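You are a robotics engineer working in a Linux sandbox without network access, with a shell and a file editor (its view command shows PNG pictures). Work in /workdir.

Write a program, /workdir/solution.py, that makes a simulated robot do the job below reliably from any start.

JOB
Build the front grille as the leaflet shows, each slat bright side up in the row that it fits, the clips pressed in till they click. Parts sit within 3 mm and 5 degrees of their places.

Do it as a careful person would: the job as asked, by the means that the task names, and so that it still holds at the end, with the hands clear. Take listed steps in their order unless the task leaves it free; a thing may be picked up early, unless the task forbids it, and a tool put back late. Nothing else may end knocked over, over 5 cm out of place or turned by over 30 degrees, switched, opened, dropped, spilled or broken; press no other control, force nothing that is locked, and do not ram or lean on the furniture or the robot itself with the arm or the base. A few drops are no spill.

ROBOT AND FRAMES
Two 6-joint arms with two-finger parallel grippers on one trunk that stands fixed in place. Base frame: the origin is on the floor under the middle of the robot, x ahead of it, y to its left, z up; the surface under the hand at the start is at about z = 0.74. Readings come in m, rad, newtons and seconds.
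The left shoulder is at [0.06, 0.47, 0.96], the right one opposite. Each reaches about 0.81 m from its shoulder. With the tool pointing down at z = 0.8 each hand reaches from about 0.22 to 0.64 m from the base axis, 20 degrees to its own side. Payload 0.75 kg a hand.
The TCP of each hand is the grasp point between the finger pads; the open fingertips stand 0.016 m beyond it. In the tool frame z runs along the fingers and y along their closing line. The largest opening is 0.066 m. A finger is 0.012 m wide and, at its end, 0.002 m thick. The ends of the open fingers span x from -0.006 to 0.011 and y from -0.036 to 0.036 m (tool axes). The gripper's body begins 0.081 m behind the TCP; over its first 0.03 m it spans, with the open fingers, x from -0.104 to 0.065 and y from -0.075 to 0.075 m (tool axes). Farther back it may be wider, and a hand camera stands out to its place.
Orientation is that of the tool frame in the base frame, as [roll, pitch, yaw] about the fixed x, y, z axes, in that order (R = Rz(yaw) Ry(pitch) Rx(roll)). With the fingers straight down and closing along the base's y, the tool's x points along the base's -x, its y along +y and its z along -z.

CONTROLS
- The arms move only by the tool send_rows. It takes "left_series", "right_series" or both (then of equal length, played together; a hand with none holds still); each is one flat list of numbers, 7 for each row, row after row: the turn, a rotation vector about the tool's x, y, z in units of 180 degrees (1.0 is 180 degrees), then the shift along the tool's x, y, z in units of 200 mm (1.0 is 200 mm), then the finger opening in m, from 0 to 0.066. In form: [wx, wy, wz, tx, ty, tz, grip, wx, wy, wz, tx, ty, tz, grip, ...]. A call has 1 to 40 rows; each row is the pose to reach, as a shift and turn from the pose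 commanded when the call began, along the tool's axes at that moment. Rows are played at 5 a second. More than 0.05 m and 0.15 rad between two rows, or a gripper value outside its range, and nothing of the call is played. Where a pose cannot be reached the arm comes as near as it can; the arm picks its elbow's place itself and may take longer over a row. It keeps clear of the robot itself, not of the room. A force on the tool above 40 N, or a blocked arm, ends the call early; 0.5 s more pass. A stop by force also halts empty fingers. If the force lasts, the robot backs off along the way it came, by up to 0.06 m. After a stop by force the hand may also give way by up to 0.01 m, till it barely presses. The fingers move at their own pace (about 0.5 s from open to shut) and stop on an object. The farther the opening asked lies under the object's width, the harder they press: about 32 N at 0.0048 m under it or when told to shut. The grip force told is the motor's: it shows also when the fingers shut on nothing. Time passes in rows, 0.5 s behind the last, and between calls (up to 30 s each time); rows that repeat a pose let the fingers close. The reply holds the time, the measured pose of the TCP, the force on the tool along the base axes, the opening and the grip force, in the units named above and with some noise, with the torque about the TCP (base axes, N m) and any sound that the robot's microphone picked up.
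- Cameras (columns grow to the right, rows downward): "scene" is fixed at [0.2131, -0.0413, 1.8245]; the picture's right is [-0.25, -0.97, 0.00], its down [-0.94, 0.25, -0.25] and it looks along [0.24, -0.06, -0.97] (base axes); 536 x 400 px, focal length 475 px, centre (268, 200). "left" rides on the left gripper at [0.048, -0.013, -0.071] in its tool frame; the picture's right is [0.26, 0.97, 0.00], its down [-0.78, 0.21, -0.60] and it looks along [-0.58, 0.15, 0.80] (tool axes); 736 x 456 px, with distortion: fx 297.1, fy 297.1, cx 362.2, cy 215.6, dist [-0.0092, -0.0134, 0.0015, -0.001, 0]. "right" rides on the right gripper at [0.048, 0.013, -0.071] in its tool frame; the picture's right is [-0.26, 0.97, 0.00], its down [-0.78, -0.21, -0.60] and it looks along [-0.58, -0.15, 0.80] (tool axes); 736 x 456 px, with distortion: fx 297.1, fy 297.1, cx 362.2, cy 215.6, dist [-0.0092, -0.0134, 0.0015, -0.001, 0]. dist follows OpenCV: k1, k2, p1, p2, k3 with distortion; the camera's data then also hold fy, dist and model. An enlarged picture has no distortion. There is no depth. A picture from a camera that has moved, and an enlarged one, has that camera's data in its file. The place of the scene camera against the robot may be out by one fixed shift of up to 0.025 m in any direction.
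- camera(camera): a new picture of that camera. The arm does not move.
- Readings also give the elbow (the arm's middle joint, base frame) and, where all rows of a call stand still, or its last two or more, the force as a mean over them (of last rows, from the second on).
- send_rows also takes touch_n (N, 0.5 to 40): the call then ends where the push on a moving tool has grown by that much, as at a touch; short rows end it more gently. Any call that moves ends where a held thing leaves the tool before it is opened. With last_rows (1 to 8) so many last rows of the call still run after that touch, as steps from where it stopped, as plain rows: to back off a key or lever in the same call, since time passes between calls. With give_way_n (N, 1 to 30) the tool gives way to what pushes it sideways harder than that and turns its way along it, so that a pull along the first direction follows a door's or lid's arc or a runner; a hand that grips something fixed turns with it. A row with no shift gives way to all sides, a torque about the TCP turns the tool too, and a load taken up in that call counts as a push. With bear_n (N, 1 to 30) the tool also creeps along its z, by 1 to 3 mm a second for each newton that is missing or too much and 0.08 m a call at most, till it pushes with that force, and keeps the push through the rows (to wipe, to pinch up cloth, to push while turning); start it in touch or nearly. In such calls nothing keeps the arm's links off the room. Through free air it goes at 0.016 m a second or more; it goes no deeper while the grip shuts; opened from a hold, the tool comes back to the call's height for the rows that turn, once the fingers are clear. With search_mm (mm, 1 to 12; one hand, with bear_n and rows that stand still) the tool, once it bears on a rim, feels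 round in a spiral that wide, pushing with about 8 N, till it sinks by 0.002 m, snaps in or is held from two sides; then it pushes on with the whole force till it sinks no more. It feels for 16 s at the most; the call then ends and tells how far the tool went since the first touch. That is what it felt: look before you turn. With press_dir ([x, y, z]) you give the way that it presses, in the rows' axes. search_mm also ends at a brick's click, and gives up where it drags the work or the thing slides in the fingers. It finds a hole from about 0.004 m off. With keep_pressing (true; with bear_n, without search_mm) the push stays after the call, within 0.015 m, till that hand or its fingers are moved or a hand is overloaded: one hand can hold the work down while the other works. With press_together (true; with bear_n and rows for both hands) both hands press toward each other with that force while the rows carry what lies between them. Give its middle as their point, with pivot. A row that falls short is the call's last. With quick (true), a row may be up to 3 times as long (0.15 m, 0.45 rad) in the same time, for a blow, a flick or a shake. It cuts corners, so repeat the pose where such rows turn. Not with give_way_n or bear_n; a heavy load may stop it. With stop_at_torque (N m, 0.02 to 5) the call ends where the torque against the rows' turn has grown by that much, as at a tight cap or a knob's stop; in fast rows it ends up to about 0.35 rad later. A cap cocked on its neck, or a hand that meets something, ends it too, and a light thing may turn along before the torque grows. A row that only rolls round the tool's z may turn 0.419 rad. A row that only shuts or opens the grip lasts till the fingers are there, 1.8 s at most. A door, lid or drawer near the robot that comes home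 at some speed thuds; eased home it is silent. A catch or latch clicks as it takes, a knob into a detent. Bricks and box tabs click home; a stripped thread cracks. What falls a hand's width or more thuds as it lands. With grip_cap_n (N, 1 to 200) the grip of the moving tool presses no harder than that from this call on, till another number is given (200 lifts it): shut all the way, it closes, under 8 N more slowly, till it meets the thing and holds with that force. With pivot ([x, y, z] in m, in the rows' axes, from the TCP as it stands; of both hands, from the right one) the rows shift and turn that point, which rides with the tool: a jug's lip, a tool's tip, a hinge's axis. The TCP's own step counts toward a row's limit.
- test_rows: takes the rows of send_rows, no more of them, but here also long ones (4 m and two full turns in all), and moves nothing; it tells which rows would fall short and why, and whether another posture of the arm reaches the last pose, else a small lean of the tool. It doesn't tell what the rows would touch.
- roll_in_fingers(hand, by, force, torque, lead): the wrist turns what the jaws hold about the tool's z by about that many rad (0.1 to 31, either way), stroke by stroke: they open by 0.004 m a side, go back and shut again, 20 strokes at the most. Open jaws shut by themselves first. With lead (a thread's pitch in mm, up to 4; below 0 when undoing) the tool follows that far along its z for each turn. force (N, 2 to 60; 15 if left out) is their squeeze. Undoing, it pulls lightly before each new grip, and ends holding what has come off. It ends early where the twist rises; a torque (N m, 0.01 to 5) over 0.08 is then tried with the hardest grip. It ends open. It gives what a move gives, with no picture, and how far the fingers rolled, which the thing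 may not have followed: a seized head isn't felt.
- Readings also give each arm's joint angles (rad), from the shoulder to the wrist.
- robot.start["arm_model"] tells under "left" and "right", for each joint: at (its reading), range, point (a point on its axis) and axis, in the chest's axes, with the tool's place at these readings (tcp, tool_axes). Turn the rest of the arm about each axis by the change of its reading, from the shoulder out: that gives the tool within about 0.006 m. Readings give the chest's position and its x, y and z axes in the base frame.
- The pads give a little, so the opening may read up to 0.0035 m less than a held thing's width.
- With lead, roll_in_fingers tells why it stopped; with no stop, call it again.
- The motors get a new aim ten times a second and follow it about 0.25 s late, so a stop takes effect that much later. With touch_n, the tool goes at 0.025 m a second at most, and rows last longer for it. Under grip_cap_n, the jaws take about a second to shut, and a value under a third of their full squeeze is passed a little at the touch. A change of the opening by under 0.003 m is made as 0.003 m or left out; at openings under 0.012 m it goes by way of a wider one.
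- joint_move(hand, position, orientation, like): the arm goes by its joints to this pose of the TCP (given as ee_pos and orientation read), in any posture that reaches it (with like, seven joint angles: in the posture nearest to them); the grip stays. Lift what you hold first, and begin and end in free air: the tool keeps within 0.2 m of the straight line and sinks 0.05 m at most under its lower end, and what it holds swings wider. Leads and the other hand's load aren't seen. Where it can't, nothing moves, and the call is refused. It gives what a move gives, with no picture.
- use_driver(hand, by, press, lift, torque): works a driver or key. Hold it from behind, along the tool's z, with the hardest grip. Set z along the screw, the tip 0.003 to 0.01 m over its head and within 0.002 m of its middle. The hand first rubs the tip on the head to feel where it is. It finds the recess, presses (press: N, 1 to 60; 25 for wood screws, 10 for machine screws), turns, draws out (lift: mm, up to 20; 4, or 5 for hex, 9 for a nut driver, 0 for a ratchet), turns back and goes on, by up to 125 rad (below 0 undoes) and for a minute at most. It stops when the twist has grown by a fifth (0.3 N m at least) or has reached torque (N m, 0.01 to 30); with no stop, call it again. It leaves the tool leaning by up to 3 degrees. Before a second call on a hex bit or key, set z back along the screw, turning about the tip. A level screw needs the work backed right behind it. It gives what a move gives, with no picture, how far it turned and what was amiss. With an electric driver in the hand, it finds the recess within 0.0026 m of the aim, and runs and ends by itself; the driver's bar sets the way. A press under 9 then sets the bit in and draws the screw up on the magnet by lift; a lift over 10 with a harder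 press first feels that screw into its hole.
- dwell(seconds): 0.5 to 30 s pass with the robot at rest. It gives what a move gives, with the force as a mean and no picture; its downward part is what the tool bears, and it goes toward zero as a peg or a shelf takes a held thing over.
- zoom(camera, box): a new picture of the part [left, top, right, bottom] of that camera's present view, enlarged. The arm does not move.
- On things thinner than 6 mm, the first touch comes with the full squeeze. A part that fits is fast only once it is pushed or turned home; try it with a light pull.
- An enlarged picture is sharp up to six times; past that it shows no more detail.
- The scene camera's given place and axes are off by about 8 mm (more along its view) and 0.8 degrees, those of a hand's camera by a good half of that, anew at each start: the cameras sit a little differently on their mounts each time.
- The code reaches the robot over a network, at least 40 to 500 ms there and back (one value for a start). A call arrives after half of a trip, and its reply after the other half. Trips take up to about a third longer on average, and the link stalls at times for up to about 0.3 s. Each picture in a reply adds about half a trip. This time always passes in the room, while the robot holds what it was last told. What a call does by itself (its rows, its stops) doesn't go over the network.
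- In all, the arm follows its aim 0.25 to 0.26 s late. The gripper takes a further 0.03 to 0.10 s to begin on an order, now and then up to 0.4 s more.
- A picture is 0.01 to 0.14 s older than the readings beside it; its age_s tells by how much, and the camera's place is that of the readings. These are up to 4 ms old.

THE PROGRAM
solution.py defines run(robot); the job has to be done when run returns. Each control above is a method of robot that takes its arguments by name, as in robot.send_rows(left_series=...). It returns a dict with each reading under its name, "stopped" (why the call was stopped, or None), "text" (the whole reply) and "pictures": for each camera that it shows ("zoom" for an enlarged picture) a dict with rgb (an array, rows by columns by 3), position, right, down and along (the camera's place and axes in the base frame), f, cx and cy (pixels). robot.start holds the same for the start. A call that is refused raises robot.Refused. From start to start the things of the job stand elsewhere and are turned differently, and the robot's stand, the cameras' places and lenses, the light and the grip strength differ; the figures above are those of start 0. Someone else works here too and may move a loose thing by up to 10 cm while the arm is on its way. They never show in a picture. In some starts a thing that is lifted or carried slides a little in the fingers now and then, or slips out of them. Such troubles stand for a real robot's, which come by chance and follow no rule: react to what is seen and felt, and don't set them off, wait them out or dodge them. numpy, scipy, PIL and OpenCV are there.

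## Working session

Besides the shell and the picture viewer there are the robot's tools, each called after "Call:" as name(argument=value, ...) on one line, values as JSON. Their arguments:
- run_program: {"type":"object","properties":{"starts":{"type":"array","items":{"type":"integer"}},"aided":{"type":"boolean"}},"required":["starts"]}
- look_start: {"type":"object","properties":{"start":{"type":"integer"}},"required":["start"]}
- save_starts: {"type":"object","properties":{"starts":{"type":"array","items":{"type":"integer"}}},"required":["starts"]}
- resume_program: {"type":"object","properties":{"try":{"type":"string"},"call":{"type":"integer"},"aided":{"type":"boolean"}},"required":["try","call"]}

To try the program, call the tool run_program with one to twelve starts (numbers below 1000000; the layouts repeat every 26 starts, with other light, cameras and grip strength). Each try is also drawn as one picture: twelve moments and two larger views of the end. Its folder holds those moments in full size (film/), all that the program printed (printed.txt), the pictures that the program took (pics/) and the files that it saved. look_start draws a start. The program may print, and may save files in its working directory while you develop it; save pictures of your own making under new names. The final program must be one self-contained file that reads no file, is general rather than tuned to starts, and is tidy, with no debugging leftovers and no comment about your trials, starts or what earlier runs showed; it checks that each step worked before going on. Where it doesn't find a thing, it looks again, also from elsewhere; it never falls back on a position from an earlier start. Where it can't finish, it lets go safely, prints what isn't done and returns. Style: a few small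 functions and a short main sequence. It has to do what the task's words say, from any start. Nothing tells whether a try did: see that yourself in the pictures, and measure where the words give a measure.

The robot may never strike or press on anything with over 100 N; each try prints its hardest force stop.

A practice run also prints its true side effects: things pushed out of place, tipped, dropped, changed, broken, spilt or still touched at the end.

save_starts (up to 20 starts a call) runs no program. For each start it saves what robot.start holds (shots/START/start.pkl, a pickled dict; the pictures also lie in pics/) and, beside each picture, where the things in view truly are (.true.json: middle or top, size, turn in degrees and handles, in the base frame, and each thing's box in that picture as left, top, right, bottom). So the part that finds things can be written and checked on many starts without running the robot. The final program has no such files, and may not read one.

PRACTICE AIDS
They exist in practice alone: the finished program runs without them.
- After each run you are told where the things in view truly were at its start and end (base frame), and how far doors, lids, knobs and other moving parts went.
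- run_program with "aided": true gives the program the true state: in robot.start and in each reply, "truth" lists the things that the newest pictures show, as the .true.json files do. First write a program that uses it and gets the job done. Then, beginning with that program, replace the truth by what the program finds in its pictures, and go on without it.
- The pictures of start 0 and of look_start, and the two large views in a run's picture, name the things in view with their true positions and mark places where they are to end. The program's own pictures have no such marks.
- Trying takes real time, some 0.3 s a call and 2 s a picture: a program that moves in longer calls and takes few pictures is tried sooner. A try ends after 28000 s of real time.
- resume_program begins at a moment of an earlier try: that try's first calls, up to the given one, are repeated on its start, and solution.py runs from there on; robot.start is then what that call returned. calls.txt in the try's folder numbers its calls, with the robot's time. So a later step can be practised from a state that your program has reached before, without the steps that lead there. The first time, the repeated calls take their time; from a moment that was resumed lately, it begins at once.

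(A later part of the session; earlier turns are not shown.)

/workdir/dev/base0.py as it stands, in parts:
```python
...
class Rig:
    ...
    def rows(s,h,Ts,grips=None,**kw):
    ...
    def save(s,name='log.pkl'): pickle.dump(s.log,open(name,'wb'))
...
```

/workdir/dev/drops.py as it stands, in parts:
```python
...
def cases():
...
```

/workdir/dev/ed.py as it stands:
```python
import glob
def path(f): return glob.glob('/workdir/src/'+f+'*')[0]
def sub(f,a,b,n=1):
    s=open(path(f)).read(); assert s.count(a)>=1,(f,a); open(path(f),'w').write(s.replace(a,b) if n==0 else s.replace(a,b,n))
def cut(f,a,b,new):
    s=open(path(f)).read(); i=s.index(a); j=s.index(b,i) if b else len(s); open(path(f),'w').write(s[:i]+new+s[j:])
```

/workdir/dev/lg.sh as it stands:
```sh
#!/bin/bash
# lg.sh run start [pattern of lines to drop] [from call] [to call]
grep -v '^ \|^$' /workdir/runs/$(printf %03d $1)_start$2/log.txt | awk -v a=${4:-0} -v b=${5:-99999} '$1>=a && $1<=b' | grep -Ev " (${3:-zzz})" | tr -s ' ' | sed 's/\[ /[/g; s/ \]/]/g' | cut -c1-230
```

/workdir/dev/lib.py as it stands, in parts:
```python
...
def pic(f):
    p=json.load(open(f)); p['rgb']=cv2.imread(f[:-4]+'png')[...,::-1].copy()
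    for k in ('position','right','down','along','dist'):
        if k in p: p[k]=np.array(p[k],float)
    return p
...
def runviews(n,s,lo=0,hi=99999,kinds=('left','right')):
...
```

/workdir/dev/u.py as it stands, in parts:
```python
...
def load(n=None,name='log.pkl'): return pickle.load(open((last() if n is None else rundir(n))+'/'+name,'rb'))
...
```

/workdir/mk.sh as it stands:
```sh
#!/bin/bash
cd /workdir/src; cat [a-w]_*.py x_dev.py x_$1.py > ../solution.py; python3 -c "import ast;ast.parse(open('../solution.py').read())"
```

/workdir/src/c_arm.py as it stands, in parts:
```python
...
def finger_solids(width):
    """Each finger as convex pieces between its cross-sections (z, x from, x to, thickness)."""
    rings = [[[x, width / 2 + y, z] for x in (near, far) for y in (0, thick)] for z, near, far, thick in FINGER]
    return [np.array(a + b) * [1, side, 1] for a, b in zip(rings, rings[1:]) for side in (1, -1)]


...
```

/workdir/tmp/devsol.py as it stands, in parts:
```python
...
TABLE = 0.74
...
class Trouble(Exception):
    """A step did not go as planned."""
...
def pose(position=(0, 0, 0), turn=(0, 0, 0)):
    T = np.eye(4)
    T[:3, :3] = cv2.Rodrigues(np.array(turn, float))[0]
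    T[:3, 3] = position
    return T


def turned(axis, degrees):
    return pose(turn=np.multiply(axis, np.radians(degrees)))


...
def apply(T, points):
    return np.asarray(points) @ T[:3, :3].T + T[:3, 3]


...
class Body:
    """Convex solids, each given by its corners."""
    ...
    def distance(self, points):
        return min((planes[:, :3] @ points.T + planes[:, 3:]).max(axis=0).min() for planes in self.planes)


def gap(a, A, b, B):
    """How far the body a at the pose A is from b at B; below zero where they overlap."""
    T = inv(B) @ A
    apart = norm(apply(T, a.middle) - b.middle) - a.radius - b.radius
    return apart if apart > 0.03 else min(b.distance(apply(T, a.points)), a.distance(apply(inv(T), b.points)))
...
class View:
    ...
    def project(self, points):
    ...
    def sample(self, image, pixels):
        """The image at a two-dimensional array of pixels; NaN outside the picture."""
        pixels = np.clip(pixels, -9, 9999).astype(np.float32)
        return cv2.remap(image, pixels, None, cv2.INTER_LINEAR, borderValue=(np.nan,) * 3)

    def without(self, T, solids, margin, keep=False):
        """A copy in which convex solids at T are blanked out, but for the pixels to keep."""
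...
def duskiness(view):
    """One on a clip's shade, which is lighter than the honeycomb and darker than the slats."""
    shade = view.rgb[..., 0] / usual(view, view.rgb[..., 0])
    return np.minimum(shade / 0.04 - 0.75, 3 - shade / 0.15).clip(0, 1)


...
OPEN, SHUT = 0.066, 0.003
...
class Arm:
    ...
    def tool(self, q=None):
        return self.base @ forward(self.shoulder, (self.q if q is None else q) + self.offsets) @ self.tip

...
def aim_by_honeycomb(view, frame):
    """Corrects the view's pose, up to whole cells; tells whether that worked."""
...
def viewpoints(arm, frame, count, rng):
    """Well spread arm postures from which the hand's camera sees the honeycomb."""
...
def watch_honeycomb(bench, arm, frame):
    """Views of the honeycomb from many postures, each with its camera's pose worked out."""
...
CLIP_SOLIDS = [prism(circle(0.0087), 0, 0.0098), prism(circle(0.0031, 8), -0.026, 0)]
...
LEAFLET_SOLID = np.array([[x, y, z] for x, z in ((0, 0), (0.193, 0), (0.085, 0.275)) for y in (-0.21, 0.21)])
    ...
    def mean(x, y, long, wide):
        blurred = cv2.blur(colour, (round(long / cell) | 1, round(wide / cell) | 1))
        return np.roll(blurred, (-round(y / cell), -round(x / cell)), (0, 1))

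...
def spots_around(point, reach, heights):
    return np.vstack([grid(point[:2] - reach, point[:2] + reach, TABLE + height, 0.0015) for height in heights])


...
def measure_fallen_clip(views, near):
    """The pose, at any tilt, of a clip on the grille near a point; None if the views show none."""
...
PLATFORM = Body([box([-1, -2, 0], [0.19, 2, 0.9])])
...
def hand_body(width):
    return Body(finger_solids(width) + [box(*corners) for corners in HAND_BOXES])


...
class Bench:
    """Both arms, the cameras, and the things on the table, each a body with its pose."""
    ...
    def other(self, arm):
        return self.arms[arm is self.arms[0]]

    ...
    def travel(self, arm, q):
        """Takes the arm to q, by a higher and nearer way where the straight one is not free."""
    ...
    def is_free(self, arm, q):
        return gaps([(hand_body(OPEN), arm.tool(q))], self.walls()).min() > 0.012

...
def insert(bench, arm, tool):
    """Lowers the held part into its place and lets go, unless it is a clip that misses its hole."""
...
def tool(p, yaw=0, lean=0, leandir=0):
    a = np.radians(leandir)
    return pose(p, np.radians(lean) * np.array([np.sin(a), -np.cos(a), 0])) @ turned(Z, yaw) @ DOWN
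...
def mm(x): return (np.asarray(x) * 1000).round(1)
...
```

```bash
cd /workdir && python3 - <<'EOF'
import sys; sys.path.insert(0,'dev')
from ed import sub
sub('d_','''def viewpoints(arm, frame, count, rng):
    """Well spread arm postures from which''','''def viewpoints(bench, arm, count, rng):
    """Well spread, free arm postures from which''')
sub('d_','''        middle = apply(frame, [rng.uniform''','''        middle = apply(bench.frame, [rng.uniform''')
sub('d_','''            postures.append(q)
    if len(postures) < count:
        raise Trouble(f"the {arm.side} hand cannot look at the frame")
    postures = np.array(postures)
''','''            postures.append(q)
    postures = np.array([q for q in postures if bench.is_free(arm, q)])
    if len(postures) < count:
        raise Trouble(f"the {arm.side} hand cannot look at the frame")
''')
sub('d_','def watch_honeycomb(bench, arm, frame):','def watch_honeycomb(bench, arm):')
sub('d_','viewpoints(arm, frame, 11,','viewpoints(bench, arm, 11,')
sub('d_','''            if aim_by_honeycomb(view, frame):''','''            if aim_by_honeycomb(view, bench.frame):''')
sub('f_','watch_honeycomb(self, arm, self.frame)','watch_honeycomb(self, arm)')
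EOF
./mk.sh full && cp solution.py tmp/devsol.py && cp old/final_086.py solution.py && cat > dev/vp3.py <<'EOF'
import sys,pickle,numpy as np,glob,time
sys.path.insert(0,'tmp'); import devsol as S
from devsol import *
class R:
    Refused=RuntimeError
    def __init__(s,st): s.start=st
st=pickle.load(open(sorted(glob.glob('shots/*/start.pkl'))[0],'rb'))
b=Bench(R(st)); seen=set(); out=[]
for f in sorted(glob.glob('runs/0[678]*/out.pkl'))[::-1]:
    o=pickle.load(open(f,'rb')); lay=int(f.split('start')[1].split('/')[0])%26
    if 'frame' not in o: continue
    b.frame=o['frame']
    b.things={'leaflet':(Body([LEAFLET_SOLID]),pose([b.frame[0,3]+0.26,b.frame[1,3],TABLE]))}
    for a in b.arms:
        a.mount=o['given'][a.side]; a.lost=False; a.goal=a.parks[0]; least=[1]; rows=[0]
        def follow(path,a=a):
            a.goal=path[-1]; rows[0]+=len(path); least[0]=min(least[0],min(gap(hand_body(OPEN),a.tool(q),PLATFORM,np.eye(4)) for q in path)); return True
        a.follow=follow; b.other(a).q=b.other(a).parks[0]; n=0; t=time.time()
        qs=viewpoints(b,a,11,np.random.default_rng(0)); t=time.time()-t
        for q in qs+[a.parks[0]]:
            try: b.travel(a,q); n+=1
            except Trouble as e: pass
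        out.append((lay,n,least[0]*1000,t,rows[0]))
out=np.array(out); print(len(out),len(set(out[:,0])),np.bincount(out[:,1].astype(int)),out[:,2].min(),out[:,3].max(),out[:,4].mean())
EOF
python3 dev/vp3.py
cat > dev/plat.py <<'EOF'
import sys,pickle,numpy as np,glob
sys.path.insert(0,'tmp')
from devsol import *
D=[]
for f in sorted(glob.glob('runs/0[678]*/out.pkl')):
    if '1183' in f or '/076' in f: continue
    L=pickle.load(open(f,'rb'))['log']; aim={}; w=[(1,),(1,)]
    for i,(n,kw,r) in enumerate(L):
        if n=='joint_move': aim[kw['hand']]=pose(kw['position'],Rotation.from_euler('xyz',kw['orientation']).as_rotvec())
        if n=='send_rows':
            s='left' if 'left_series' in kw else 'right'
            if s not in aim: continue
            for row in np.reshape(kw[s+'_series'],(-1,7)):
                T=aim[s]@pose(row[3:6]*.2,row[:3]*np.pi)
                if T[0,3]<0.36 and T[2,3]<0.95:
                    g=PLATFORM.distance(apply(T,hand_body(round(max(row[6],0.01),2)).points)); w[i>80]=min(w[i>80],(round(float(g),3),i,f[5:-8],T[:3,3].round(2).tolist()))
            aim[s]=T
            if r['stopped']: aim[s]=pose(r[s+'_ee_pos'],Rotation.from_euler('xyz',r[s+'_orientation']).as_rotvec())
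    D.append(w)
for k in (0,1): print(*sorted(w[k] for w in D)[:7],sep='\n'); print()
EOF
python3 dev/plat.py
```

```text
192 26 [  0   0   0   0   0   0   0   0   0   0   0   0 192] 10.661738769365714 0.35054445266723633 189.57291666666666
(-0.055, 26, '077_start3009', [0.3, -0.04, 0.86])
(-0.054, 24, '064_start1027', [0.29, 0.03, 0.86])
(-0.051, 25, '069_start1070', [0.29, -0.09, 0.86])
(-0.05, 25, '065_start1041', [0.3, -0.12, 0.87])
(-0.05, 27, '068_start1062', [0.3, 0.02, 0.87])
(-0.047, 28, '064_start1028', [0.29, -0.1, 0.87])
(-0.046, 25, '068_start1059', [0.29, -0.07, 0.86])

(-0.019, 1291, '067_start1055', [0.27, -0.06, 0.82])
(-0.009, 804, '077_start3059', [0.3, 0.13, 0.85])
(-0.007, 257, '070_start1083', [0.35, 0.2, 0.86])
(0.001, 705, '068_start1062', [0.32, -0.12, 0.83])
(0.001, 854, '065_start1039', [0.26, -0.07, 0.86])
(0.004, 229, '069_start1071', [0.35, 0.16, 0.85])
(0.004, 772, '085_start1121', [0.26, -0.69, 0.84])
```

```bash
cd /workdir && python3 - <<'EOF'
import pickle,numpy as np,glob
np.set_printoptions(precision=4,suppress=True,linewidth=200)
for f in sorted(glob.glob('runs/0[678]*/out.pkl')):
    L=pickle.load(open(f,'rb'))['log']; M=[(i,x) for i,x in enumerate(L) if 't' in x[2]]
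    for k,(i,(n,kw,r)) in enumerate(M):
        if r['stopped'] and k+2<len(M):
            o='right' if 'left_series' in kw else 'left'
            print(f[5:-8],i+1,r['stopped'][:62],'| other:',M[k-1][1][2][o+'_ee_pos'],[round(1000*(M[k+j][1][2][o+'_ee_pos'][2]-M[k-1][1][2][o+'_ee_pos'][2]),1) for j in (0,1)])
EOF
```

```text
064_start1024 851 stopped in row 7 (left hand): the held thing left the tool; th | other: [0.0915, -0.9386, 1.0593] [0.0, 0.0]
064_start1032 218 stopped in row 7 (left hand): the held thing left the tool; th | other: [0.0916, -0.9413, 1.0639] [0.0, 0.0]
065_start1039 377 stopped in row 6 (right hand): the held thing left the tool; t | other: [0.0919, 0.9388, 1.0555] [0.2, 0.2]
065_start1039 1133 stopped in row 34 (left hand): the held thing left the tool; t | other: [0.0899, -0.94, 1.0626] [-0.1, -0.1]
065_start1040 417 stopped in row 6 (right hand): the held thing left the tool; t | other: [0.0914, 0.9404, 1.0612] [0.1, 0.1]
067_start1055 561 stopped in row 7 (left hand): the held thing left the tool; th | other: [0.0893, -0.9384, 1.0621] [0.0, 0.0]
067_start1055 1117 stopped in row 6 (right hand): the held thing left the tool; t | other: [0.0923, 0.9425, 1.063] [0.0, 0.0]
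067_start1055 1740 stopped in row 6 (left hand): the held thing left the tool; th | other: [0.0906, -0.9395, 1.0623] [0.0, 0.0]
067_start1056 1906 stopped in row 12 (left hand): the held thing left the tool; t | other: [0.0922, -0.9383, 1.0626] [0.0, 0.0]
068_start1060 934 stopped in row 2 (right hand): the force on the tool passed it | other: [0.092, 0.9378, 1.0586] [0.0, 0.1]
069_start1076 366 stopped in row 10 (right hand): the held thing left the tool;  | other: [0.0931, 0.9391, 1.0573] [0.2, 0.2]
070_start1083 438 stopped in row 6 (right hand): the held thing left the tool; t | other: [0.0895, 0.9371, 1.0566] [0.1, 0.0]
070_start1083 469 stopped in row 8 (right hand): the held thing left the tool; t | other: [0.0894, 0.937, 1.0561] [0.0, 0.0]
070_start1091 364 stopped in row 8 (right hand): the held thing left the tool; t | other: [0.0914, 0.9387, 1.0576] [0.4, 0.3]
070_start1091 396 stopped in row 15 (right hand): the held thing left the tool;  | other: [0.0916, 0.9386, 1.0574] [0.1, 0.1]
070_start1091 513 stopped in row 2 (right hand): the held thing left the tool; t | other: [0.092, 0.9376, 1.0569] [0.0, 0.0]
077_start3059 480 stopped in row 20 (right hand): the held thing left the tool;  | other: [0.0907, 0.9355, 1.0589] [0.0, 0.0]
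080_start1106 172 stopped in row 2 (right hand): the held thing left the tool; t | other: [0.0951, 0.9416, 1.046] [0.0, 0.0]
083_start1106 136 stopped in row 7 (right hand): the held thing left the tool; t | other: [0.0918, 0.9395, 1.0568] [0.0, 0.0]
085_start1132 433 stopped in row 5 (right hand): the held thing left the tool; t | other: [0.0892, 0.9371, 1.0606] [0.0, 0.0]
085_start1132 813 stopped in row 14 (right hand): the held thing left the tool;  | other: [0.0892, 0.9395, 1.062] [0.1, 0.1]
```

```bash
cd /workdir && dev/lg.sh 85 1132 'settle|miss|grip|surround|SEATED|head|hardness|stand' 740 1520 | grep -v " clip 0\| clip 1\." | cut -c1-140; ls runs/085_start1132/pics | wc -l
```

```text
745 shifts 13.0 [0. -180.] 14.9 None 17.4 [0. -100.] 20.1 [0. 100.] [16.9]
755 pinched 15.9
758 dragged 15.9 [0.1 -0.7 -0.3]
775 ===== clip 3 1
787 hint 1.0 [0.5 -0.3 2.8]
787 things [0.91 0.85 0.75]
787 around r [-0.15 -0.25 0.96] 1.2 1.49; r [0. 0.29 0.96] 1.3 1.07; r [-0.58 0.33 0.74] 2.6 1.68;
796 behind posts
796 plan 43.0 r [0. 2.5 -9.] 90 c34.9 0.05; l [0. 0. 0.5] 11 c0.0 None; l [0. 0. 0.5] 11 c0.2 0.026;
807 closed right 36.5 38.0 [0.4 -0.4 -1.1 8.7 1.9 -5.6]
812 held 0.69 0.39 [-3. 0.7] 168 [0.8 -1.8]
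812 plan 8.1 r [1.9 -3.4 -9.] 90 c0.0 None; l [0. 0. -0.5] 0 c0.0 None; l [0. 0. -0.5] 0 c0.0 0.026;
813 STOP send_rows stopped in row 14 (right hand): the held thing left the tool; the commanded pose is now the measured one
813 TROUBLE the right arm was stopped: stopped in row 14 (right hand): the held thing left the tool; the commanded pose is now the measured 
829 ===== clip 3 2
841 hint 0.99 [0.4 -0.3 3.]
841 things [0.93 0.87 0.75]
841 around r [-0. -0.29 0.96] 11.4 1.32; r [-0.15 0.25 0.96] 11.6 1.26; r [-0.67 0. 0.74] 12.9 1.56;
850 behind posts
850 around r [-0.15 -0.25 0.96] 1.2 1.09; r [0. 0.5 0.87] 2.0 0.90; r [-0.43 0.25 0.87] 2.0 1.23;
859 behind posts
859 around r [-0.15 -0.25 0.96] 1.3 1.13; r [-0.15 0.25 0.96] 1.4 1.44; r [-0.67 0. 0.74] 2.5 1.64;
868 behind posts
868 around r [-0.25 -0.15 0.96] 1.2 1.67; r [0.29 0. 0.96] 1.7 1.00; r [-0.25 0.43 0.87] 2.0 1.39;
877 behind posts
877 around r [-0.15 -0.25 0.96] 1.2 0.99; r [0.15 0.25 0.96] 2.0 1.05; r [-0.58 0.33 0.74] 2.6 1.63;
887 behind posts
893 blot 0.96 [109.7 17.]
903 fallen 0.43 [450.6 -152.2 24.6] [0.87 0.2 -0.46]
903 plan 9.7 r [4.1 0. -11.2] 113 c1.7 0.019; l [0. 0. -0.5] 0 c0.0 None; l [0. 0. -0.5] 0 c0.0 0.026;
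914 closed right 6.1 6.6 [-0.6 0.3 -0.3 1.6 -2.6 -1.2]
919 held 0.77 0.64 [1.2 4.3] -11 [1.4 -1.2]
919 plan 8.0 r [3.4 -0. -11.9] 123 c0.0 None; l [0. 0. -0.5] 0 c0.0 None; l [0. 0. -0.5] 0 c0.0 0.026;
930 closed left 16.5 17.0 [-0.2 1.1 -1.3 2.5 2.9 4.9]
936 held 0.75 0.6 [0.6 2.3] 0 [-0.4 -0.2]
936 plan 0.0 l [0.5 -0. 0.5] 0 c0.0 None; l [0.5 -0. 0.5] 0 c0.0 0.026;
956 low -3.6 -0.3,0.6,0.4 -0.5,0.4,-0.1 -0.4,0.2,0.5 -1.0,-0.3,-0.8 -0.4,-0.6,0.1 0.0,-0.7,-0.0 0.3,-0.7,0.6 0.4,-0.5,0.7 0.6,-0.7,1.1 0.1,-
982 press 18.0 [-0.1 -1.2 -1.6] [-4.7, 5.7, 26.0] [0. 2.1] [0. -0. -1.] 1
983 ===== clip 4 0
995 hint 0.97 [0.2 -0.4 1.1]
995 things [0.93 0.89 0.75]
995 around r [0. 0.29 0.96] 1.2 1.09; r [0.15 -0.25 0.96] 1.2 1.01; r [-0.43 -0.25 0.87] 1.9 1.69;
1004 behind posts
1004 around r [0. 0.29 0.96] 1.2 1.07; r [0.15 -0.25 0.96] 1.2 1.10; r [-0.43 -0.25 0.87] 1.9 1.70;
1013 behind posts
1013 around r [0. 0.29 0.96] 1.2 1.00; r [0.15 -0.25 0.96] 1.2 1.14; r [-0.43 -0.25 0.87] 1.9 1.68;
1022 behind posts
1022 around r [-0.15 0.25 0.96] 1.2 1.07; r [-0. -0.29 0.96] 1.2 1.18; r [-0.58 -0.33 0.74] 2.5 1.64;
1031 behind posts
1037 blot 0.91 [16.9 38.]
1046 fallen 0.39 [462.5 -55.6 35.9] [-0.03 0.29 -0.96]
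1046 plan 11.5 r [1.5 0. -8.8] 160 c0.2 0.019; l [0. 0. 2.2] 33 c0.0 None; l [0. 0. 2.2] 33 c2.8 0.026;
1062 closed right 0.0 6.6 [-1.4 0. -0.7 0.4 -2.4 1.4]
1064 TROUBLE the fingers did not get hold of the part 
1075 ===== clip 4 1
1086 hint 0.98 [0.3 -0.2 1.4]
1086 things [0.93 0.88 0.75]
1086 around r [-0. -0.29 0.96] 1.2 1.10; r [0. 0.29 0.96] 1.3 1.09; r [-0.5 0. 0.87] 1.9 1.23;
1095 behind posts
1095 around r [-0.25 -0.15 0.96] 1.3 1.38; r [0.15 0.25 0.96] 1.7 0.84; r [0.25 -0.43 0.87] 2.2 0.95;
1104 behind posts
1104 around r [0.15 -0.25 0.96] 1.3 1.29; r [-0.25 0.15 0.96] 1.6 1.33; r [-0.58 -0.33 0.74] 2.5 1.73;
1114 behind posts
1114 around r [-0.15 -0.25 0.96] 1.2 1.68; r [0. 0.29 0.96] 1.8 0.99; r [-0.58 0.33 0.74] 2.6 0.89;
1123 behind posts
1129 blot 0.93 [16.9 38.]
1138 fallen 0.41 [462.5 -57.5 36.3] [-0.05 0.61 -0.79]
1138 plan 11.1 r [2.9 0. -9.6] 140 c0.3 0.019; l [0. 0. 2.2] 33 c0.0 None; l [0. 0. 2.2] 33 c2.8 0.026;
1149 closed right 0.0 6.6 [-0.1 0.8 -0.7 -3. -0.2 -2.6]
1151 TROUBLE the fingers did not get hold of the part 
1162 ===== clip 4 2
1173 hint 0.97 [0.2 0.3 2.7]
1173 things [0.93 0.86 0.75]
1173 around r [-0.15 -0.25 0.96] 1.2 1.09; r [0. 0.29 0.96] 1.9 1.32; r [-0.58 0.33 0.74] 2.5 1.12;
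1182 behind posts
1182 around r [0.15 -0.25 0.96] 1.2 1.10; r [-0.15 0.25 0.96] 1.5 1.26; r [-0.43 -0.25 0.87] 2.1 1.70;
1191 behind posts
1191 around r [0.25 -0.15 0.96] 1.3 0.89; r [-0.25 0.15 0.96] 1.4 1.60; r [-0.25 -0.43 0.87] 1.9 1.21;
1201 behind posts
1201 around r [0.25 -0.15 0.96] 1.3 1.01; r [-0.29 0. 0.96] 1.5 1.63; r [-0. -0.67 0.74] 2.7 1.11;
1210 behind posts
1216 blot 0.92 [15.9 38.]
1225 fallen 0.4 [462.3 -57.2 35.2] [-0.05 0.58 -0.81]
1225 plan 13.7 r [-1.5 0. -8.8] 160 c2.3 0.019; l [0. 0. 2.2] 33 c0.0 None; l [0. 0. 2.2] 33 c2.8 0.026;
1236 closed right 0.0 6.6 [1.2 -0.9 -0.2 -0.2 -0. 2.3]
1238 TROUBLE the fingers did not get hold of the part 
1249 ===== clip 4 3
1260 hint 0.98 [0.2 -0.2 2.2]
1260 things [0.93 0.86 0.75]
1260 around r [0. 0.29 0.96] 1.2 1.09; r [-0.15 -0.25 0.96] 1.3 1.47; r [-0.67 0. 0.74] 2.6 1.76;
1269 behind posts
1269 around r [0. 0.29 0.96] 1.5 1.07; r [-0. -0.29 0.96] 1.6 1.17; r [-0.5 0. 0.87] 2.2 1.70;
1278 behind posts
1278 around r [-0. -0.29 0.96] 1.3 1.24; r [-0.15 0.25 0.96] 1.4 1.30; r [-0.58 -0.33 0.74] 2.8 1.70;
1288 behind posts
1288 around r [0.15 -0.25 0.96] 1.2 1.15; r [-0.15 0.25 0.96] 1.5 1.07; r [-0.43 -0.25 0.87] 2.2 1.30;
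1297 behind posts
1303 blot 0.93 [16.9 37.]
1312 fallen 0.4 [462.5 -57.3 36.4] [-0.04 0.6 -0.8]
1312 plan 13.6 r [1.5 0. -8.8] 160 c2.3 0.019; l [0. 0. 2.2] 33 c0.0 None; l [0. 0. 2.2] 33 c2.8 0.026;
1323 closed right 0.0 6.6 [0.3 -0.4 -0.3 5.5 3.5 -0.5]
1325 TROUBLE the fingers did not get hold of the part 
1336 ===== clip 4 4
1347 hint 0.98 [0.5 -0.4 1.7]
1347 things [0.93 0.86 0.75]
1347 around r [-0.25 0.15 0.96] 1.3 1.63; r [0.15 -0.25 0.96] 1.9 1.01; r [-0.33 -0.58 0.74] 2.6 1.82;
1357 behind posts
1357 around r [0.15 -0.25 0.96] 1.2 1.10; r [-0.25 0.15 0.96] 1.4 1.39; r [-0.58 -0.33 0.74] 3.1 1.37;
1367 behind posts
1367 around r [-0.29 0. 0.96] 1.4 1.39; r [-0. -0.5 0.87] 1.9 1.35; r [0.29 0. 0.96] 2.3 1.00;
1376 behind posts
1376 around r [-0.25 0.15 0.96] 1.5 1.22; r [-0. -0.29 0.96] 1.5 1.18; r [-0.58 -0.33 0.74] 2.9 1.73;
1385 behind posts
1391 blot 0.94 [16.9 38.]
1400 fallen 0.4 [462.2 -57.1 35.2] [-0.07 0.58 -0.81]
1400 plan 12.6 r [-2.9 0. -9.6] 140 c1.8 0.019; l [0. 0. 2.2] 33 c0.0 None; l [0. 0. 2.2] 33 c2.8 0.026;
1411 closed right 0.0 6.6 [0.6 -0. -3.3 0.3 2.7 1.5]
1413 TROUBLE the fingers did not get hold of the part 
1424 ===== clip 4 5
1435 hint 0.98 [0.5 0.2 0.6]
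1435 things [0.93 0.89 0.75]
1435 around r [-0.15 0.25 0.96] 11.4 1.32; r [-0. -0.29 0.96] 11.9 1.70; r [-0.58 -0.33 0.74] 13.1 1.74;
1444 behind posts
1444 around r [-0.29 0. 0.96] 1.3 1.07; r [0.15 0.25 0.96] 1.8 0.95; r [0.25 -0.43 0.87] 2.9 1.15;
1453 behind posts
1453 around r [-0.25 -0.15 0.96] 1.5 0.89; r [-0.25 0.43 0.87] 2.1 0.94; r [0.25 -0.43 0.87] 2.7 1.30;
1462 behind posts
1462 around r [-0.15 0.25 0.96] 1.2 1.18; r [0.15 -0.25 0.96] 1.3 1.07; r [-0.43 -0.25 0.87] 2.0 1.42;
1473 behind posts
1473 around r [-0.15 -0.25 0.96] 1.3 1.40; r [0. 0.29 0.96] 1.9 0.98; r [-0.67 0. 0.74] 3.2 1.57;
1482 behind posts
1488 blot 1.0 [26.5 41.]
1497 fallen 0.44 [470.2 -61.5 24.] [-0.11 -0.71 0.7]
1497 plan 12.7 r [0. 0. 1.5] 24 c12.1 0.029; r [0. 0. 1.5] 24 c0.7 0.026;
1508 closed right 16.2 17.0 [0.1 0.3 0.7 -2.7 -2.2 -1.9]
1513 held 0.76 0.65 [0.5 0.8] 1 [0.8 -1.4]
1513 plan 0.8 r [1.1 -0. 2.6] 25 c0.0 None; r [1.1 -0. 2.6] 25 c0.8 0.026;
816
```

```bash
cd /workdir && grep -l "fallen" dev/* | head; cat $(grep -l "measure_fallen" dev/*.py | tail -1) | head -50; grep -a -h -A4 " fallen " runs/*/log.txt | grep -a "fallen\|closed" | cut -c1-90 | tr -s ' ' | head -60
```

```text
dev/m41.py
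dev/m43.py
import drops
from drops import *
import lib
C=[(c['views'][:3],c['P'],c['t']['tilt'],c['frame']) for c in cases()]
extra=[]
for n,s,lo,hi,P in [(55,129,457,465,[426,27,15]),(55,129,692,700,[426,27,15]),(53,118,508,521,[407,12,15]),(55,129,466,475,[453,-135,28]),(55,129,476,484,[395,-123,28]),(55,129,701,710,[341,-109,28]),(55,129,955,963,[409,-152,28])]:
    vs,o=runviews(n,s,lo,hi); F=spot_frame(C and next(c for c in cases() if c['s']==s)['scene'],[0.01,0.01,0,0,0,0.05])[0]
    extra.append(([v.without(v.tool,finger_solids(v.width),5).without(F,HEADS,3) for v in vs],np.array(P)/1000+[0,0,TABLE]))
lib.DEV=True
for b in (0,0.1,0.2):
    lib.BIAS=b; out=[]; neg=[]
    for views,P,tilt,F in C:
        T=measure_fallen_clip(views,P+[0.004,-0.004,0]); out.append('%s/%.0f/%d'%(LOGS[-1].split()[1],1000*norm(apply(T,-0.008*Z)-P),np.degrees(np.arccos(T[2,2]))-tilt))
        measure_fallen_clip(views,P+F[:3,0]*0.07); neg.append(LOGS[-1].split()[1])
    print(b,*out); print('  neg',*neg)
    for views,P in extra: measure_fallen_clip(views,P); print('   ',LOGS[-1])
40 fallen 0.34 [333.3 -25.8 25.9] [-0.08 0.63 0.78]
151 fallen 0.46 [403.3 13.4 24.6] [ 0.94 -0.34 -0.04]
283 fallen 0.44 [381.8 20.6 25.1] [-0.79 -0.5 -0.35]
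397 fallen 0.12 [406.5 13.2 17.4] [ 0.04 -0.9 0.43]
409 fallen 0.34 [ 423.4 -162.8 22.3] [ 0.81 0.05 -0.59]
521 fallen 0.12 [406.9 11.9 16.8] [ 0.03 -0.94 0.34]
535 fallen 0.11 [407.1 12. 15.1] [ 0.05 -0.95 0.3 ]
549 fallen 0.12 [407.4 12.3 16.9] [ 0.04 -0.91 0.42]
693 fallen 0.11 [406.9 12.7 15.9] [ 0.01 -0.92 0.38]
707 fallen 0.13 [407.7 11.6 17.1] [ 0.07 -0.91 0.4 ]
721 fallen 0.09 [407.7 12.8 16.2] [ 0.07 -0.92 0.39]
865 fallen 0.11 [407. 12.3 16.7] [ 0.03 -0.92 0.39]
879 fallen 0.11 [406.7 11.9 16.3] [ 0.02 -0.93 0.36]
893 fallen 0.1 [406.6 12. 16.1] [ 0.01 -0.96 0.29]
1019 fallen 0.11 [406.8 12.9 17.5] [ 0.02 -0.88 0.47]
1033 fallen 0.1 [407. 12.6 17.3] [ 0.05 -0.91 0.42]
1047 fallen 0.12 [406.8 11.8 16.5] [ 0.03 -0.94 0.33]
1182 fallen 0.09 [406.6 12.5 16.8] [ 0.02 -0.9 0.43]
1196 fallen 0.1 [406.8 12.7 16.4] [ 0.04 -0.92 0.4 ]
1210 fallen 0.1 [406.9 12.5 16.1] [ 0.03 -0.92 0.39]
1336 fallen 0.1 [407.1 12.1 15.6] [ 0.05 -0.95 0.31]
1350 fallen 0.12 [407.9 12.7 16.7] [ 0.1 -0.9 0.42]
1364 fallen 0.12 [406.9 12.8 17.5] [ 0.02 -0.91 0.41]
1481 fallen 0.1 [406.9 12.3 17.5] [ 0.03 -0.88 0.48]
1495 fallen 0.1 [407.6 12.4 14.4] [ 0.07 -0.95 0.3 ]
1509 fallen 0.13 [406.9 12.5 16.8] [ 0.03 -0.91 0.42]
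1635 fallen 0.12 [406.7 12.9 16.8] [ 0.02 -0.93 0.38]
1649 fallen 0.09 [407.7 12.9 17. ] [ 0.09 -0.91 0.41]
1663 fallen 0.11 [407.6 12.4 14.4] [ 0.07 -0.94 0.33]
46 fallen 0.46 [427.2 -87.8 23.4] [-0.1 0.74 0.66]
292 fallen 0.49 [ 408.2 -177. 26.6] [-0.2 0.03 0.98]
438 fallen 0.63 [ 439.3 -181.4 33. ] [-0.94 -0.2 0.3 ]
176 fallen 0.43 [445.6 -63.9 22.2] [-0.29 -0.49 0.82]
294 fallen 0.54 [431.9 80.6 24.1] [-0.89 0.06 -0.45]
465 fallen 0.13 [426.2 27.5 14.7] [-0.18 -0.8 0.57]
475 fallen -0.34 [ 453.3 -134.9 30.5] [-0.09 -0.32 0.94]
484 fallen -0.19 [ 395.2 -122.6 24.5] [ 0.03 -0.51 0.86]
700 fallen 0.11 [425. 29.6 19.1] [-0.16 -0.76 0.63]
710 fallen 0.04 [ 341.1 -108.8 34.3] [ 0.06 -0.37 0.93]
719 fallen -0.31 [ 452.9 -136. 27.4] [-0.1 -0.23 0.97]
944 fallen 0.13 [425.2 28.1 18.4] [-0.14 -0.86 0.5 ]
954 fallen 0.04 [ 341.8 -109.4 33.9] [ 0.04 -0.34 0.94]
963 fallen 0.05 [ 409. -152.5 -9.9] [ 0.95 -0.21 0.24]
1169 fallen 0.13 [426.5 26.7 13.8] [-0.14 -0.86 0.5 ]
1179 fallen 0.04 [ 341.7 -109.5 34. ] [ 0.01 -0.36 0.93]
1188 fallen -0.31 [ 452.7 -136.1 28. ] [-0.07 -0.26 0.96]
52 fallen 0.35 [426.2 28. 14.4] [-0.07 -0.96 0.26]
813 fallen -0.04 [478.1 119.7 36.8] [ 1. -0.07 0.03]
824 fallen -0.04 [456.5 109.7 37.4] [-0.12 0.97 0.22]
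833 fallen 0.15 [370.7 137.5 9.3] [-0.92 -0.35 -0.16]
1038 fallen -0.01 [485.8 113.1 37.8] [-0.06 1. 0.06]
1049 fallen -0.04 [456.4 110.6 37.2] [-0.13 0.98 0.13]
1058 fallen 0.1 [377.2 138.5 6.5] [0.98 0.19 0.05]
1231 fallen 0.41 [ 469.4 -153. 24.6] [ 0.85 0.12 -0.51]
857 fallen 0.12 [ 395.3 -207.7 9.4] [-0.87 0.42 -0.27]
866 fallen -0.01 [ 337.6 -168.8 38.3] [-0.98 0.19 0.07]
875 fallen -0.05 [ 409.4 -177.7 35.5] [1. 0.05 0.04]
893 fallen -0.0 [ 425.3 -187. 51.7] [-0.98 0.13 -0.12]
902 fallen 0.11 [ 442. -225.5 9.6] [-0.88 0.36 -0.33]
912 fallen 0.09 [379.7 114.4 9.7] [-0.92 -0.33 -0.21]
```

```bash
cd /workdir && grep -n "def runviews" -A22 dev/*.py | head -40; for r in runs/0[678]*/log.txt; do grep -a " fallen 0.[2-9]\| closed" $r | grep -a -A1 " fallen" | tr -s ' ' | cut -c1-60 | tr '\n' '|' | sed "s#^#${r:5:14} #; s/|--|/\n   /g"; [ -n "$(grep -a ' fallen 0.[2-9]' $r)" ] && echo; done
```

```text
dev/lib.py:30:def runviews(n,s,lo=0,hi=99999,kinds=('left','right')):
dev/lib.py-31-    "calibrated hand views of a run, by call number"
dev/lib.py-32-    o=ld(n,s,'out.pkl'); files=sorted((f for f in glob.glob(rd(n,s)+'/pics/*.json') if 'true' not in f),key=lambda f:int(os.path.basename(f).split('_')[0]))
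dev/lib.py-33-    calls=[(i+1,e) for i,e in enumerate(o['log']) if e[0] in('camera','zoom')]; files=files[len(files)-len(calls):]; out=[]
dev/lib.py-34-    for (c,e),f in zip(calls,files):
dev/lib.py-35-        side=e[1]['camera']
dev/lib.py-36-        if lo<=c<=hi and side in kinds:
dev/lib.py-37-            p=pic(f)
dev/lib.py-38-            if side=='scene': v=View(p,o['scene'])
dev/lib.py-39-            else:
dev/lib.py-40-                a=calarm(s,side,o['cal'][side]); a.given_mount=o['given'][side] if 'given' in o else a.given_mount
dev/lib.py-41-                a.take(next(x[2] for x in o['log'][c-1::-1] if side+'_grip_width' in x[2])); v=asview(a,p); v.tool=v.T@inv(a.mount)
dev/lib.py-42-            v.call,v.side,v.pic=c,side,p; out.append(v)
dev/lib.py-43-    return out,o
dev/lib.py-44-def rect(v,T,lo,hi,z,cell):
dev/lib.py-45-    return np.nan_to_num(v.sample(v.rgb,v.project(apply(T,grid(lo,hi,z,cell)))))[::-1]
dev/lib.py-46-def bench_of(n,s):
dev/lib.py-47-    o=ld(n,s,'out.pkl'); b=Bench.__new__(Bench); b.arms=[calarm(s,side,o['cal'][side]) for side in ('left','right')]; b.frame=o['frame']
dev/lib.py-48-    b.things={k:(Body(v[0]),v[1]) for k,v in o.get('things',{}).items()}; b.grille=[prism(FRAME_OUTLINE,0,FRAME_HEIGHT)]; b.scene_pose=o['scene']
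dev/lib.py-49-    for a in b.arms: a.goal=a.q=a.parked
dev/lib.py-50-    return b,o
065_start1039/ 1231 fallen 0.41 [ 469.4 -153. 24.6] [ 0.85 0.12 -0.51]|1244 closed left 9.0 6.6 [ 3.1 -1.2 0.5 -2.8 6.6 -2.8]|
077_start3059/ 943 fallen 0.45 [450.6 -11.1 23.9] [ 0.83 -0.04 -0.55]|956 closed left 5.7 6.6 [ 0.3 -1.8 -1.6 3.5 -2.6 -1.9]|
085_start1132/ 903 fallen 0.43 [ 450.6 -152.2 24.6] [ 0.87 0.2 -0.46]|914 closed right 6.1 6.6 [-0.6 0.3 -0.3 1.6 -2.6 -1.2]
   1046 fallen 0.39 [462.5 -55.6 35.9] [-0.03 0.29 -0.96]|1062 closed right 0.0 6.6 [-1.4 0. -0.7 0.4 -2.4 1.4]|1138 fallen 0.41 [462.5 -57.5 36.3] [-0.05 0.61 -0.79]|1149 closed right 0.0 6.6 [-0.1 0.8 -0.7 -3. -0.2 -2.6]|1225 fallen 0.4 [462.3 -57.2 35.2] [-0.05 0.58 -0.81]|1236 closed right 0.0 6.6 [ 1.2 -0.9 -0.2 -0.2 -0. 2.3]|1312 fallen 0.4 [462.5 -57.3 36.4] [-0.04 0.6 -0.8 ]|1323 closed right 0.0 6.6 [ 0.3 -0.4 -0.3 5.5 3.5 -0.5]|1400 fallen 0.4 [462.2 -57.1 35.2] [-0.07 0.58 -0.81]|1411 closed right 0.0 6.6 [ 0.6 -0. -3.3 0.3 2.7 1.5]|1497 fallen 0.44 [470.2 -61.5 24. ] [-0.11 -0.71 0.7 ]|1508 closed right 16.2 17.0 [ 0.1 0.3 0.7 -2.7 -2.2 -1.9]|
```

```bash
cd /workdir && cat > dev/m90.py <<'EOF'
from lib import *
from PIL import Image
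rows=[]
for lo,hi,P in ((894,903,[455,-151,22]),(1038,1046,[462,-55,31]),(1130,1138,[462,-55,31]),(1217,1225,[462,-55,31]),(1392,1400,[462,-55,31]),(1489,1497,[470,-64,27])):
    vs,o=runviews(85,1132,lo,hi); near=np.array(P)/1000+[0,0,TABLE]
    views=[v.without(v.tool,finger_solids(v.width),5) for v in vs]
    def cover(T):
        total = 0
        for view, image in zip(views, images):
            mask = np.zeros(image.shape, np.uint8)
            for solid in CLIP_SOLIDS:
                cv2.fillConvexPoly(mask, cv2.convexHull(np.int32(16 * view.project(apply(T, solid)))), 1, shift=4)
            total += image[mask > 0].sum() * (norm(view.T[:3, 3] - near) / view.f) ** 2
        return total / len(views) / 0.0003 - 30 * max(0, TABLE + 0.005 - apply(T, -0.026 * Z)[2])
    images = [np.nan_to_num(duskiness(view)) for view in views]
    images = [image - cv2.blur(image, (61, 61)) - 0.2 for image in images]
    spots = spots_around(near, 0.025, np.arange(0.01, 0.052, 0.0015))
    shades = [view.sample(cv2.blur(image, (25, 25)), view.project(spots)) for view, image in zip(views, images)]
    head = pose(spots.reshape(-1, 3)[np.nan_to_num(shades).sum(axis=0).argmax()])
    print(hi,'head',mm(head[:3,3]-[0,0,TABLE])); Ts=[]
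    for tilts in ((10,25,40,55),(70,85,100,115),(130,145,160,175)):
        rough = max((head @ turned(Z, yaw) @ turned(Y, tilt) @ pose(-0.005 * Z) for tilt in tilts for yaw in range(0, 360, 10)), key=cover)
        at=lambda step: rough @ pose(0.003 * step[:3], [*0.2 * step[3:], 0])
        T = at(minimize(lambda step: -cover(at(step)), np.zeros(5), method="Nelder-Mead",options={"initial_simplex": np.eye(6, 5), "xatol": 0.03, "fatol": 0.002}).x)
        print('  ',round(cover(rough),3),round(cover(T),3),mm(T[:3,3]-[0,0,TABLE]),T[:3,2].round(2)); Ts.append(T)
    row=[]
    for v in vs:
        c=v.project(near).astype(int); im=cv2.resize(np.uint8(255*(v.pic['rgb'][c[1]-45:c[1]+45,c[0]-55:c[0]+55]/255)**.5),None,fx=3,fy=3,interpolation=cv2.INTER_CUBIC); row.append(im)
    rows.append(np.hstack(row))
Image.fromarray(np.hstack([np.vstack(rows[:3]),np.vstack(rows[3:])])).save('/workdir/tmp/fall.png')
EOF
cd dev && python3 m90.py
```

```text
903 head [ 454.  -152.    23.5]
   0.294 0.356 [ 451.1 -152.2   25.4] [0.91 0.21 0.37]
   0.425 0.456 [ 450.6 -152.2   24.9] [ 0.87  0.21 -0.45]
   0.349 0.466 [ 450.4 -152.1   23.4] [ 0.83  0.19 -0.52]
1046 head [462.5 -54.5  31. ]
   0.351 0.393 [460.3 -53.3  28.2] [ 0.39 -0.28  0.88]
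   0.297 0.383 [462.6 -57.4  36.3] [-0.05  0.64 -0.77]
   0.368 0.377 [462.4 -55.8  35.9] [-0.03  0.29 -0.96]
1138 head [462.5 -54.5  31. ]
   0.349 0.405 [460.5 -55.6  29.1] [0.31 0.22 0.92]
   0.319 0.394 [462.1 -57.2  35.5] [-0.06  0.57 -0.82]
   0.376 0.383 [462.2 -56.   36.1] [-0.02  0.27 -0.96]
1225 head [462.5 -54.5  29.5]
   0.333 0.361 [464.1 -52.9  27.6] [-0.5  -0.44  0.75]
   0.295 0.368 [462.2 -58.1  32.7] [-0.09  0.79 -0.6 ]
   0.357 0.372 [462.2 -55.8  35.3] [-0.03  0.24 -0.97]
1400 head [462.5 -54.5  31. ]
   0.349 0.406 [460.5 -55.8  28.8] [0.33 0.23 0.92]
   0.291 0.389 [462.5 -57.5  35. ] [-0.07  0.6  -0.8 ]
   0.376 0.383 [462.5 -55.8  36.1] [-0.01  0.28 -0.96]
1497 head [470.5 -65.   26.5]
   0.403 0.436 [470.7 -61.2  24. ] [-0.2  -0.75  0.63]
   0.355 0.436 [470.7 -61.1  23.9] [-0.21 -0.76  0.62]
   0.386 0.396 [468.7 -65.7  31.4] [ 0.19  0.26 -0.95]
```

View /workdir/tmp/fall.png

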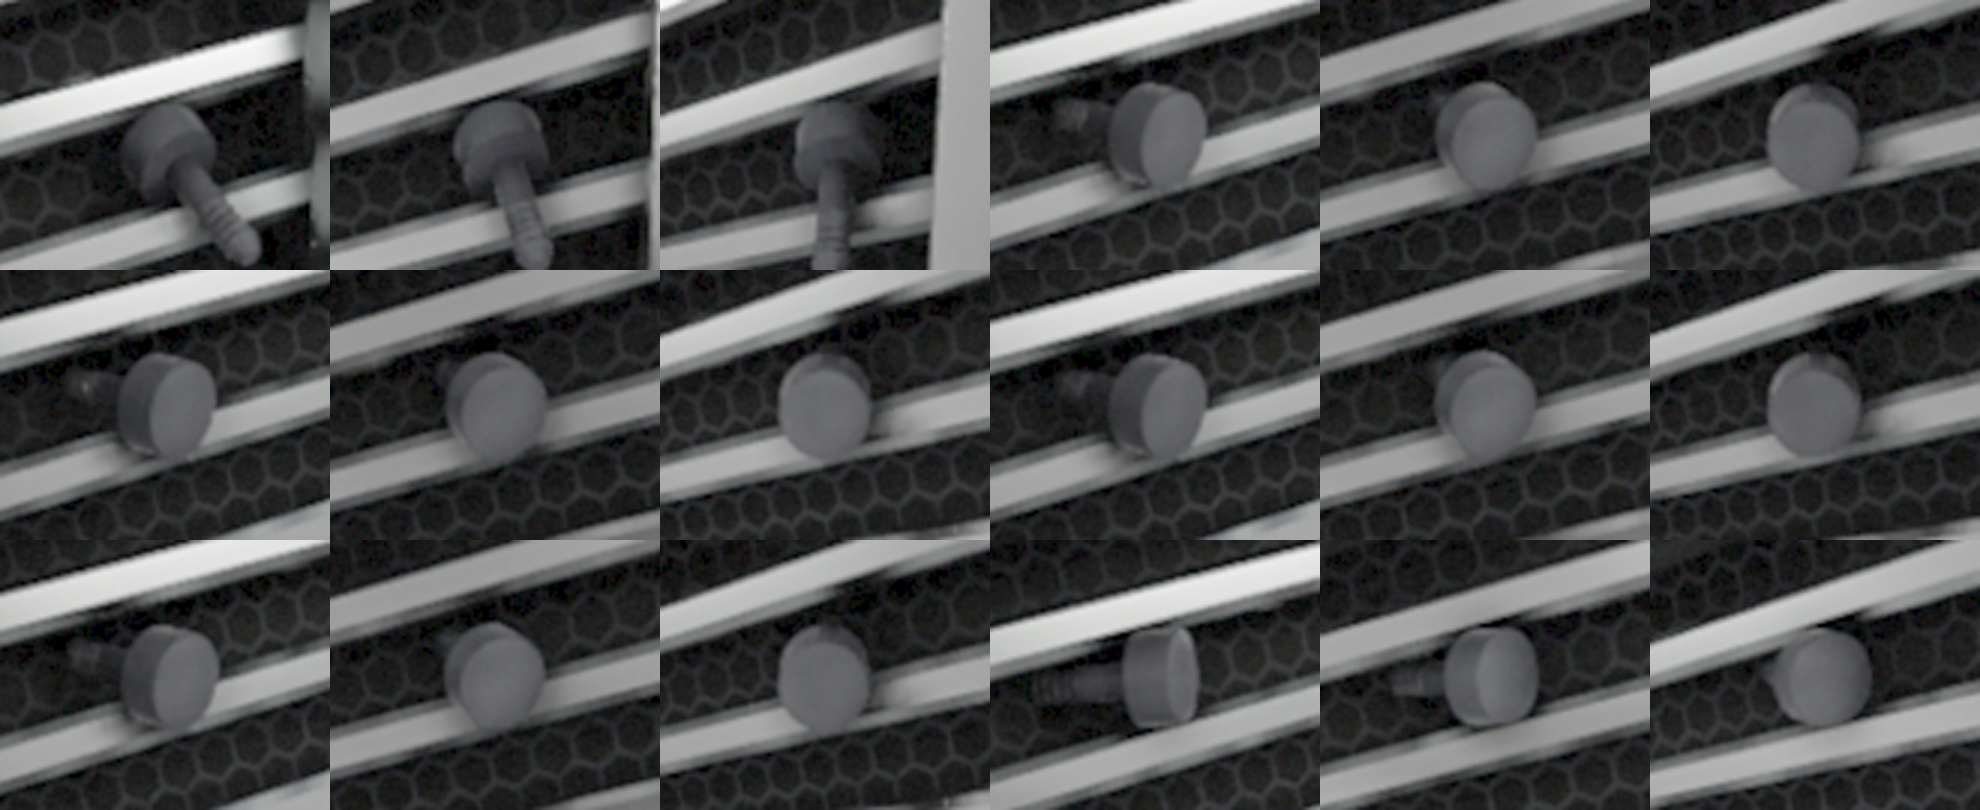

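```bash
cd /workdir && cat > dev/m91.py <<'EOF'
from lib import *
import lib
out=[]
for lo,hi,P in ((894,903,[455,-151,22]),(1038,1046,[462,-55,31]),(1130,1138,[462,-55,31]),(1217,1225,[462,-55,31]),(1304,1312,[462,-55,31]),(1392,1400,[462,-55,31]),(1489,1497,[470,-64,27])):
    vs,o=runviews(85,1132,lo,hi); near=np.array(P)/1000+[0,0,TABLE]
    T=measure_fallen_clip([v.without(v.tool,finger_solids(v.width),5) for v in vs],near); print(mm(T[:3,3]),T[:3,2].round(2))
try:
    from drops import cases
    for c in cases():
        T=measure_fallen_clip(c['views'][:3],c['P']+[0.004,-0.004,0])
        out.append('-' if T is None else '%d:%.0f/%d'%(c['t']['tilt'],1000*norm(apply(T,-0.008*Z)-c['P']),np.degrees(np.arccos(T[2,2]))-c['t']['tilt']))
    print(*out)
except Exception as e: print('no drops',repr(e))
EOF
(cd dev && python3 m91.py); python3 - <<'EOF'
import sys; sys.path.insert(0,'dev')
from ed import sub
sub('e_','''    rough = max((head @ turned(Z, yaw) @ turned(Y, tilt) @ pose(-0.005 * Z)
                 for tilt in range(10, 180, 15) for yaw in range(0, 360, 10)), key=cover)
''','''    rough = max((head @ turned(Z, yaw) @ turned(Y, tilt) @ pose(-0.005 * Z)
                 for tilt in range(10, 180, 15) for yaw in range(0, 360, 10)),
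                key=lambda T: cover(T) + 0.03 * T[2, 2])  # a shank that points down is lost in the shade
''')
EOF
(cd dev && python3 m91.py)
```

```text
[ 450.6 -152.2  764.9] [ 0.87  0.21 -0.45]
[462.4 -55.8 775.9] [-0.03  0.29 -0.96]
[462.2 -56.  776.1] [-0.02  0.27 -0.96]
[462.2 -55.8 775.3] [-0.03  0.24 -0.97]
[462.3 -57.3 775.7] [-0.06  0.62 -0.78]
[462.5 -55.8 776.1] [-0.01  0.28 -0.96]
[470.7 -61.2 764. ] [-0.2  -0.75  0.63]
no drops ValueError('not enough values to unpack (expected 4, got 0)')
[ 450.6 -152.2  764.9] [ 0.87  0.21 -0.45]
[460.3 -53.3 768.2] [ 0.39 -0.28  0.88]
[460.5 -55.6 769.1] [0.31 0.22 0.92]
[464.1 -52.9 767.6] [-0.5  -0.44  0.75]
[460.3 -54.1 768.8] [ 0.38 -0.14  0.91]
[460.5 -55.8 768.8] [0.33 0.23 0.92]
[470.7 -61.2 764. ] [-0.2  -0.75  0.63]
no drops ValueError('not enough values to unpack (expected 4, got 0)')
```

```bash
cd /workdir && python3 dev/final.py && diff old/final_086.py solution.py; cp solution.py old/final_092.py; cp -r src old/src_092; rm -rf runs/086_*/pics runs/087_*/pics
```

```text
unused: []
undefined: []
2012 lines; 0 over 120
370a371
>         self.signs = np.array([-1, 1, 1, 1, -1, 1, -1]) if side == "left" else np.ones(7)
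387a389,390
>         if self.q is None:
>             self.q = np.delete(reply[self.side + "_joint angles"] * self.signs, 2)
411c414
<         aim, mirror = self.command(q), -1 if self.side == "left" else 1
---
>         aim = self.command(q)
415c418
<             like=(np.insert(q, 2, 0) * [mirror, 1, 1, 1, mirror, 1, mirror]).tolist()))
---
>             like=(np.insert(q, 2, 0) * self.signs).tolist()))
432c435,436
<             if self.reply["stopped"]:
---
>             fell_short = "out of reach" in self.reply["text"] or norm((self.aim - self.read)[:3, 3]) > 0.09
>             if self.reply["stopped"] or fell_short:
620,621c624,625
< def viewpoints(arm, frame, count, rng):
<     """Well spread arm postures from which the hand's camera sees the honeycomb."""
---
> def viewpoints(bench, arm, count, rng):
>     """Well spread, free arm postures from which the hand's camera sees the honeycomb."""
625c629
<         middle = apply(frame, [rng.uniform(-0.05, 0.05), 0, 0])
---
>         middle = apply(bench.frame, [rng.uniform(-0.05, 0.05), 0, 0])
630a635
>     postures = np.array([q for q in postures if bench.is_free(arm, q)])
633d637
<     postures = np.array(postures)
660c664
< def watch_honeycomb(bench, arm, frame):
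---
> def watch_honeycomb(bench, arm):
663,668c667,673
<     for q in viewpoints(arm, frame, 11, np.random.default_rng(0)):
<         bench.travel(arm, q)
<         arm.rest()
<         view = arm.look()
<         if aim_by_honeycomb(view, frame):
<             views.append(view)
---
>     for q in viewpoints(bench, arm, 11, np.random.default_rng(0)):
>         with contextlib.suppress(Trouble):
>             bench.travel(arm, q)
>             arm.rest()
>             view = arm.look()
>             if aim_by_honeycomb(view, bench.frame):
>                 views.append(view)
935c940,941
<                  for tilt in range(10, 180, 15) for yaw in range(0, 360, 10)), key=cover)
---
>                  for tilt in range(10, 180, 15) for yaw in range(0, 360, 10)),
>                 key=lambda T: cover(T) + 0.03 * T[2, 2])  # a shank that points down is lost in the shade
1040c1046
<             raise Trouble(f"the {arm.side} arm was stopped: {arm.reply['stopped']}")
---
>             raise Trouble(f"the {arm.side} arm did not arrive: {arm.reply['stopped'] or 'it fell short'}")
1209c1215
<             views.append(watch_honeycomb(self, arm, self.frame))
---
>             views.append(watch_honeycomb(self, arm))
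1959c1965
<     except (Trouble, bench.robot.Refused, ValueError, IndexError, cv2.error) as trouble:
---
>     except Exception as trouble:
```

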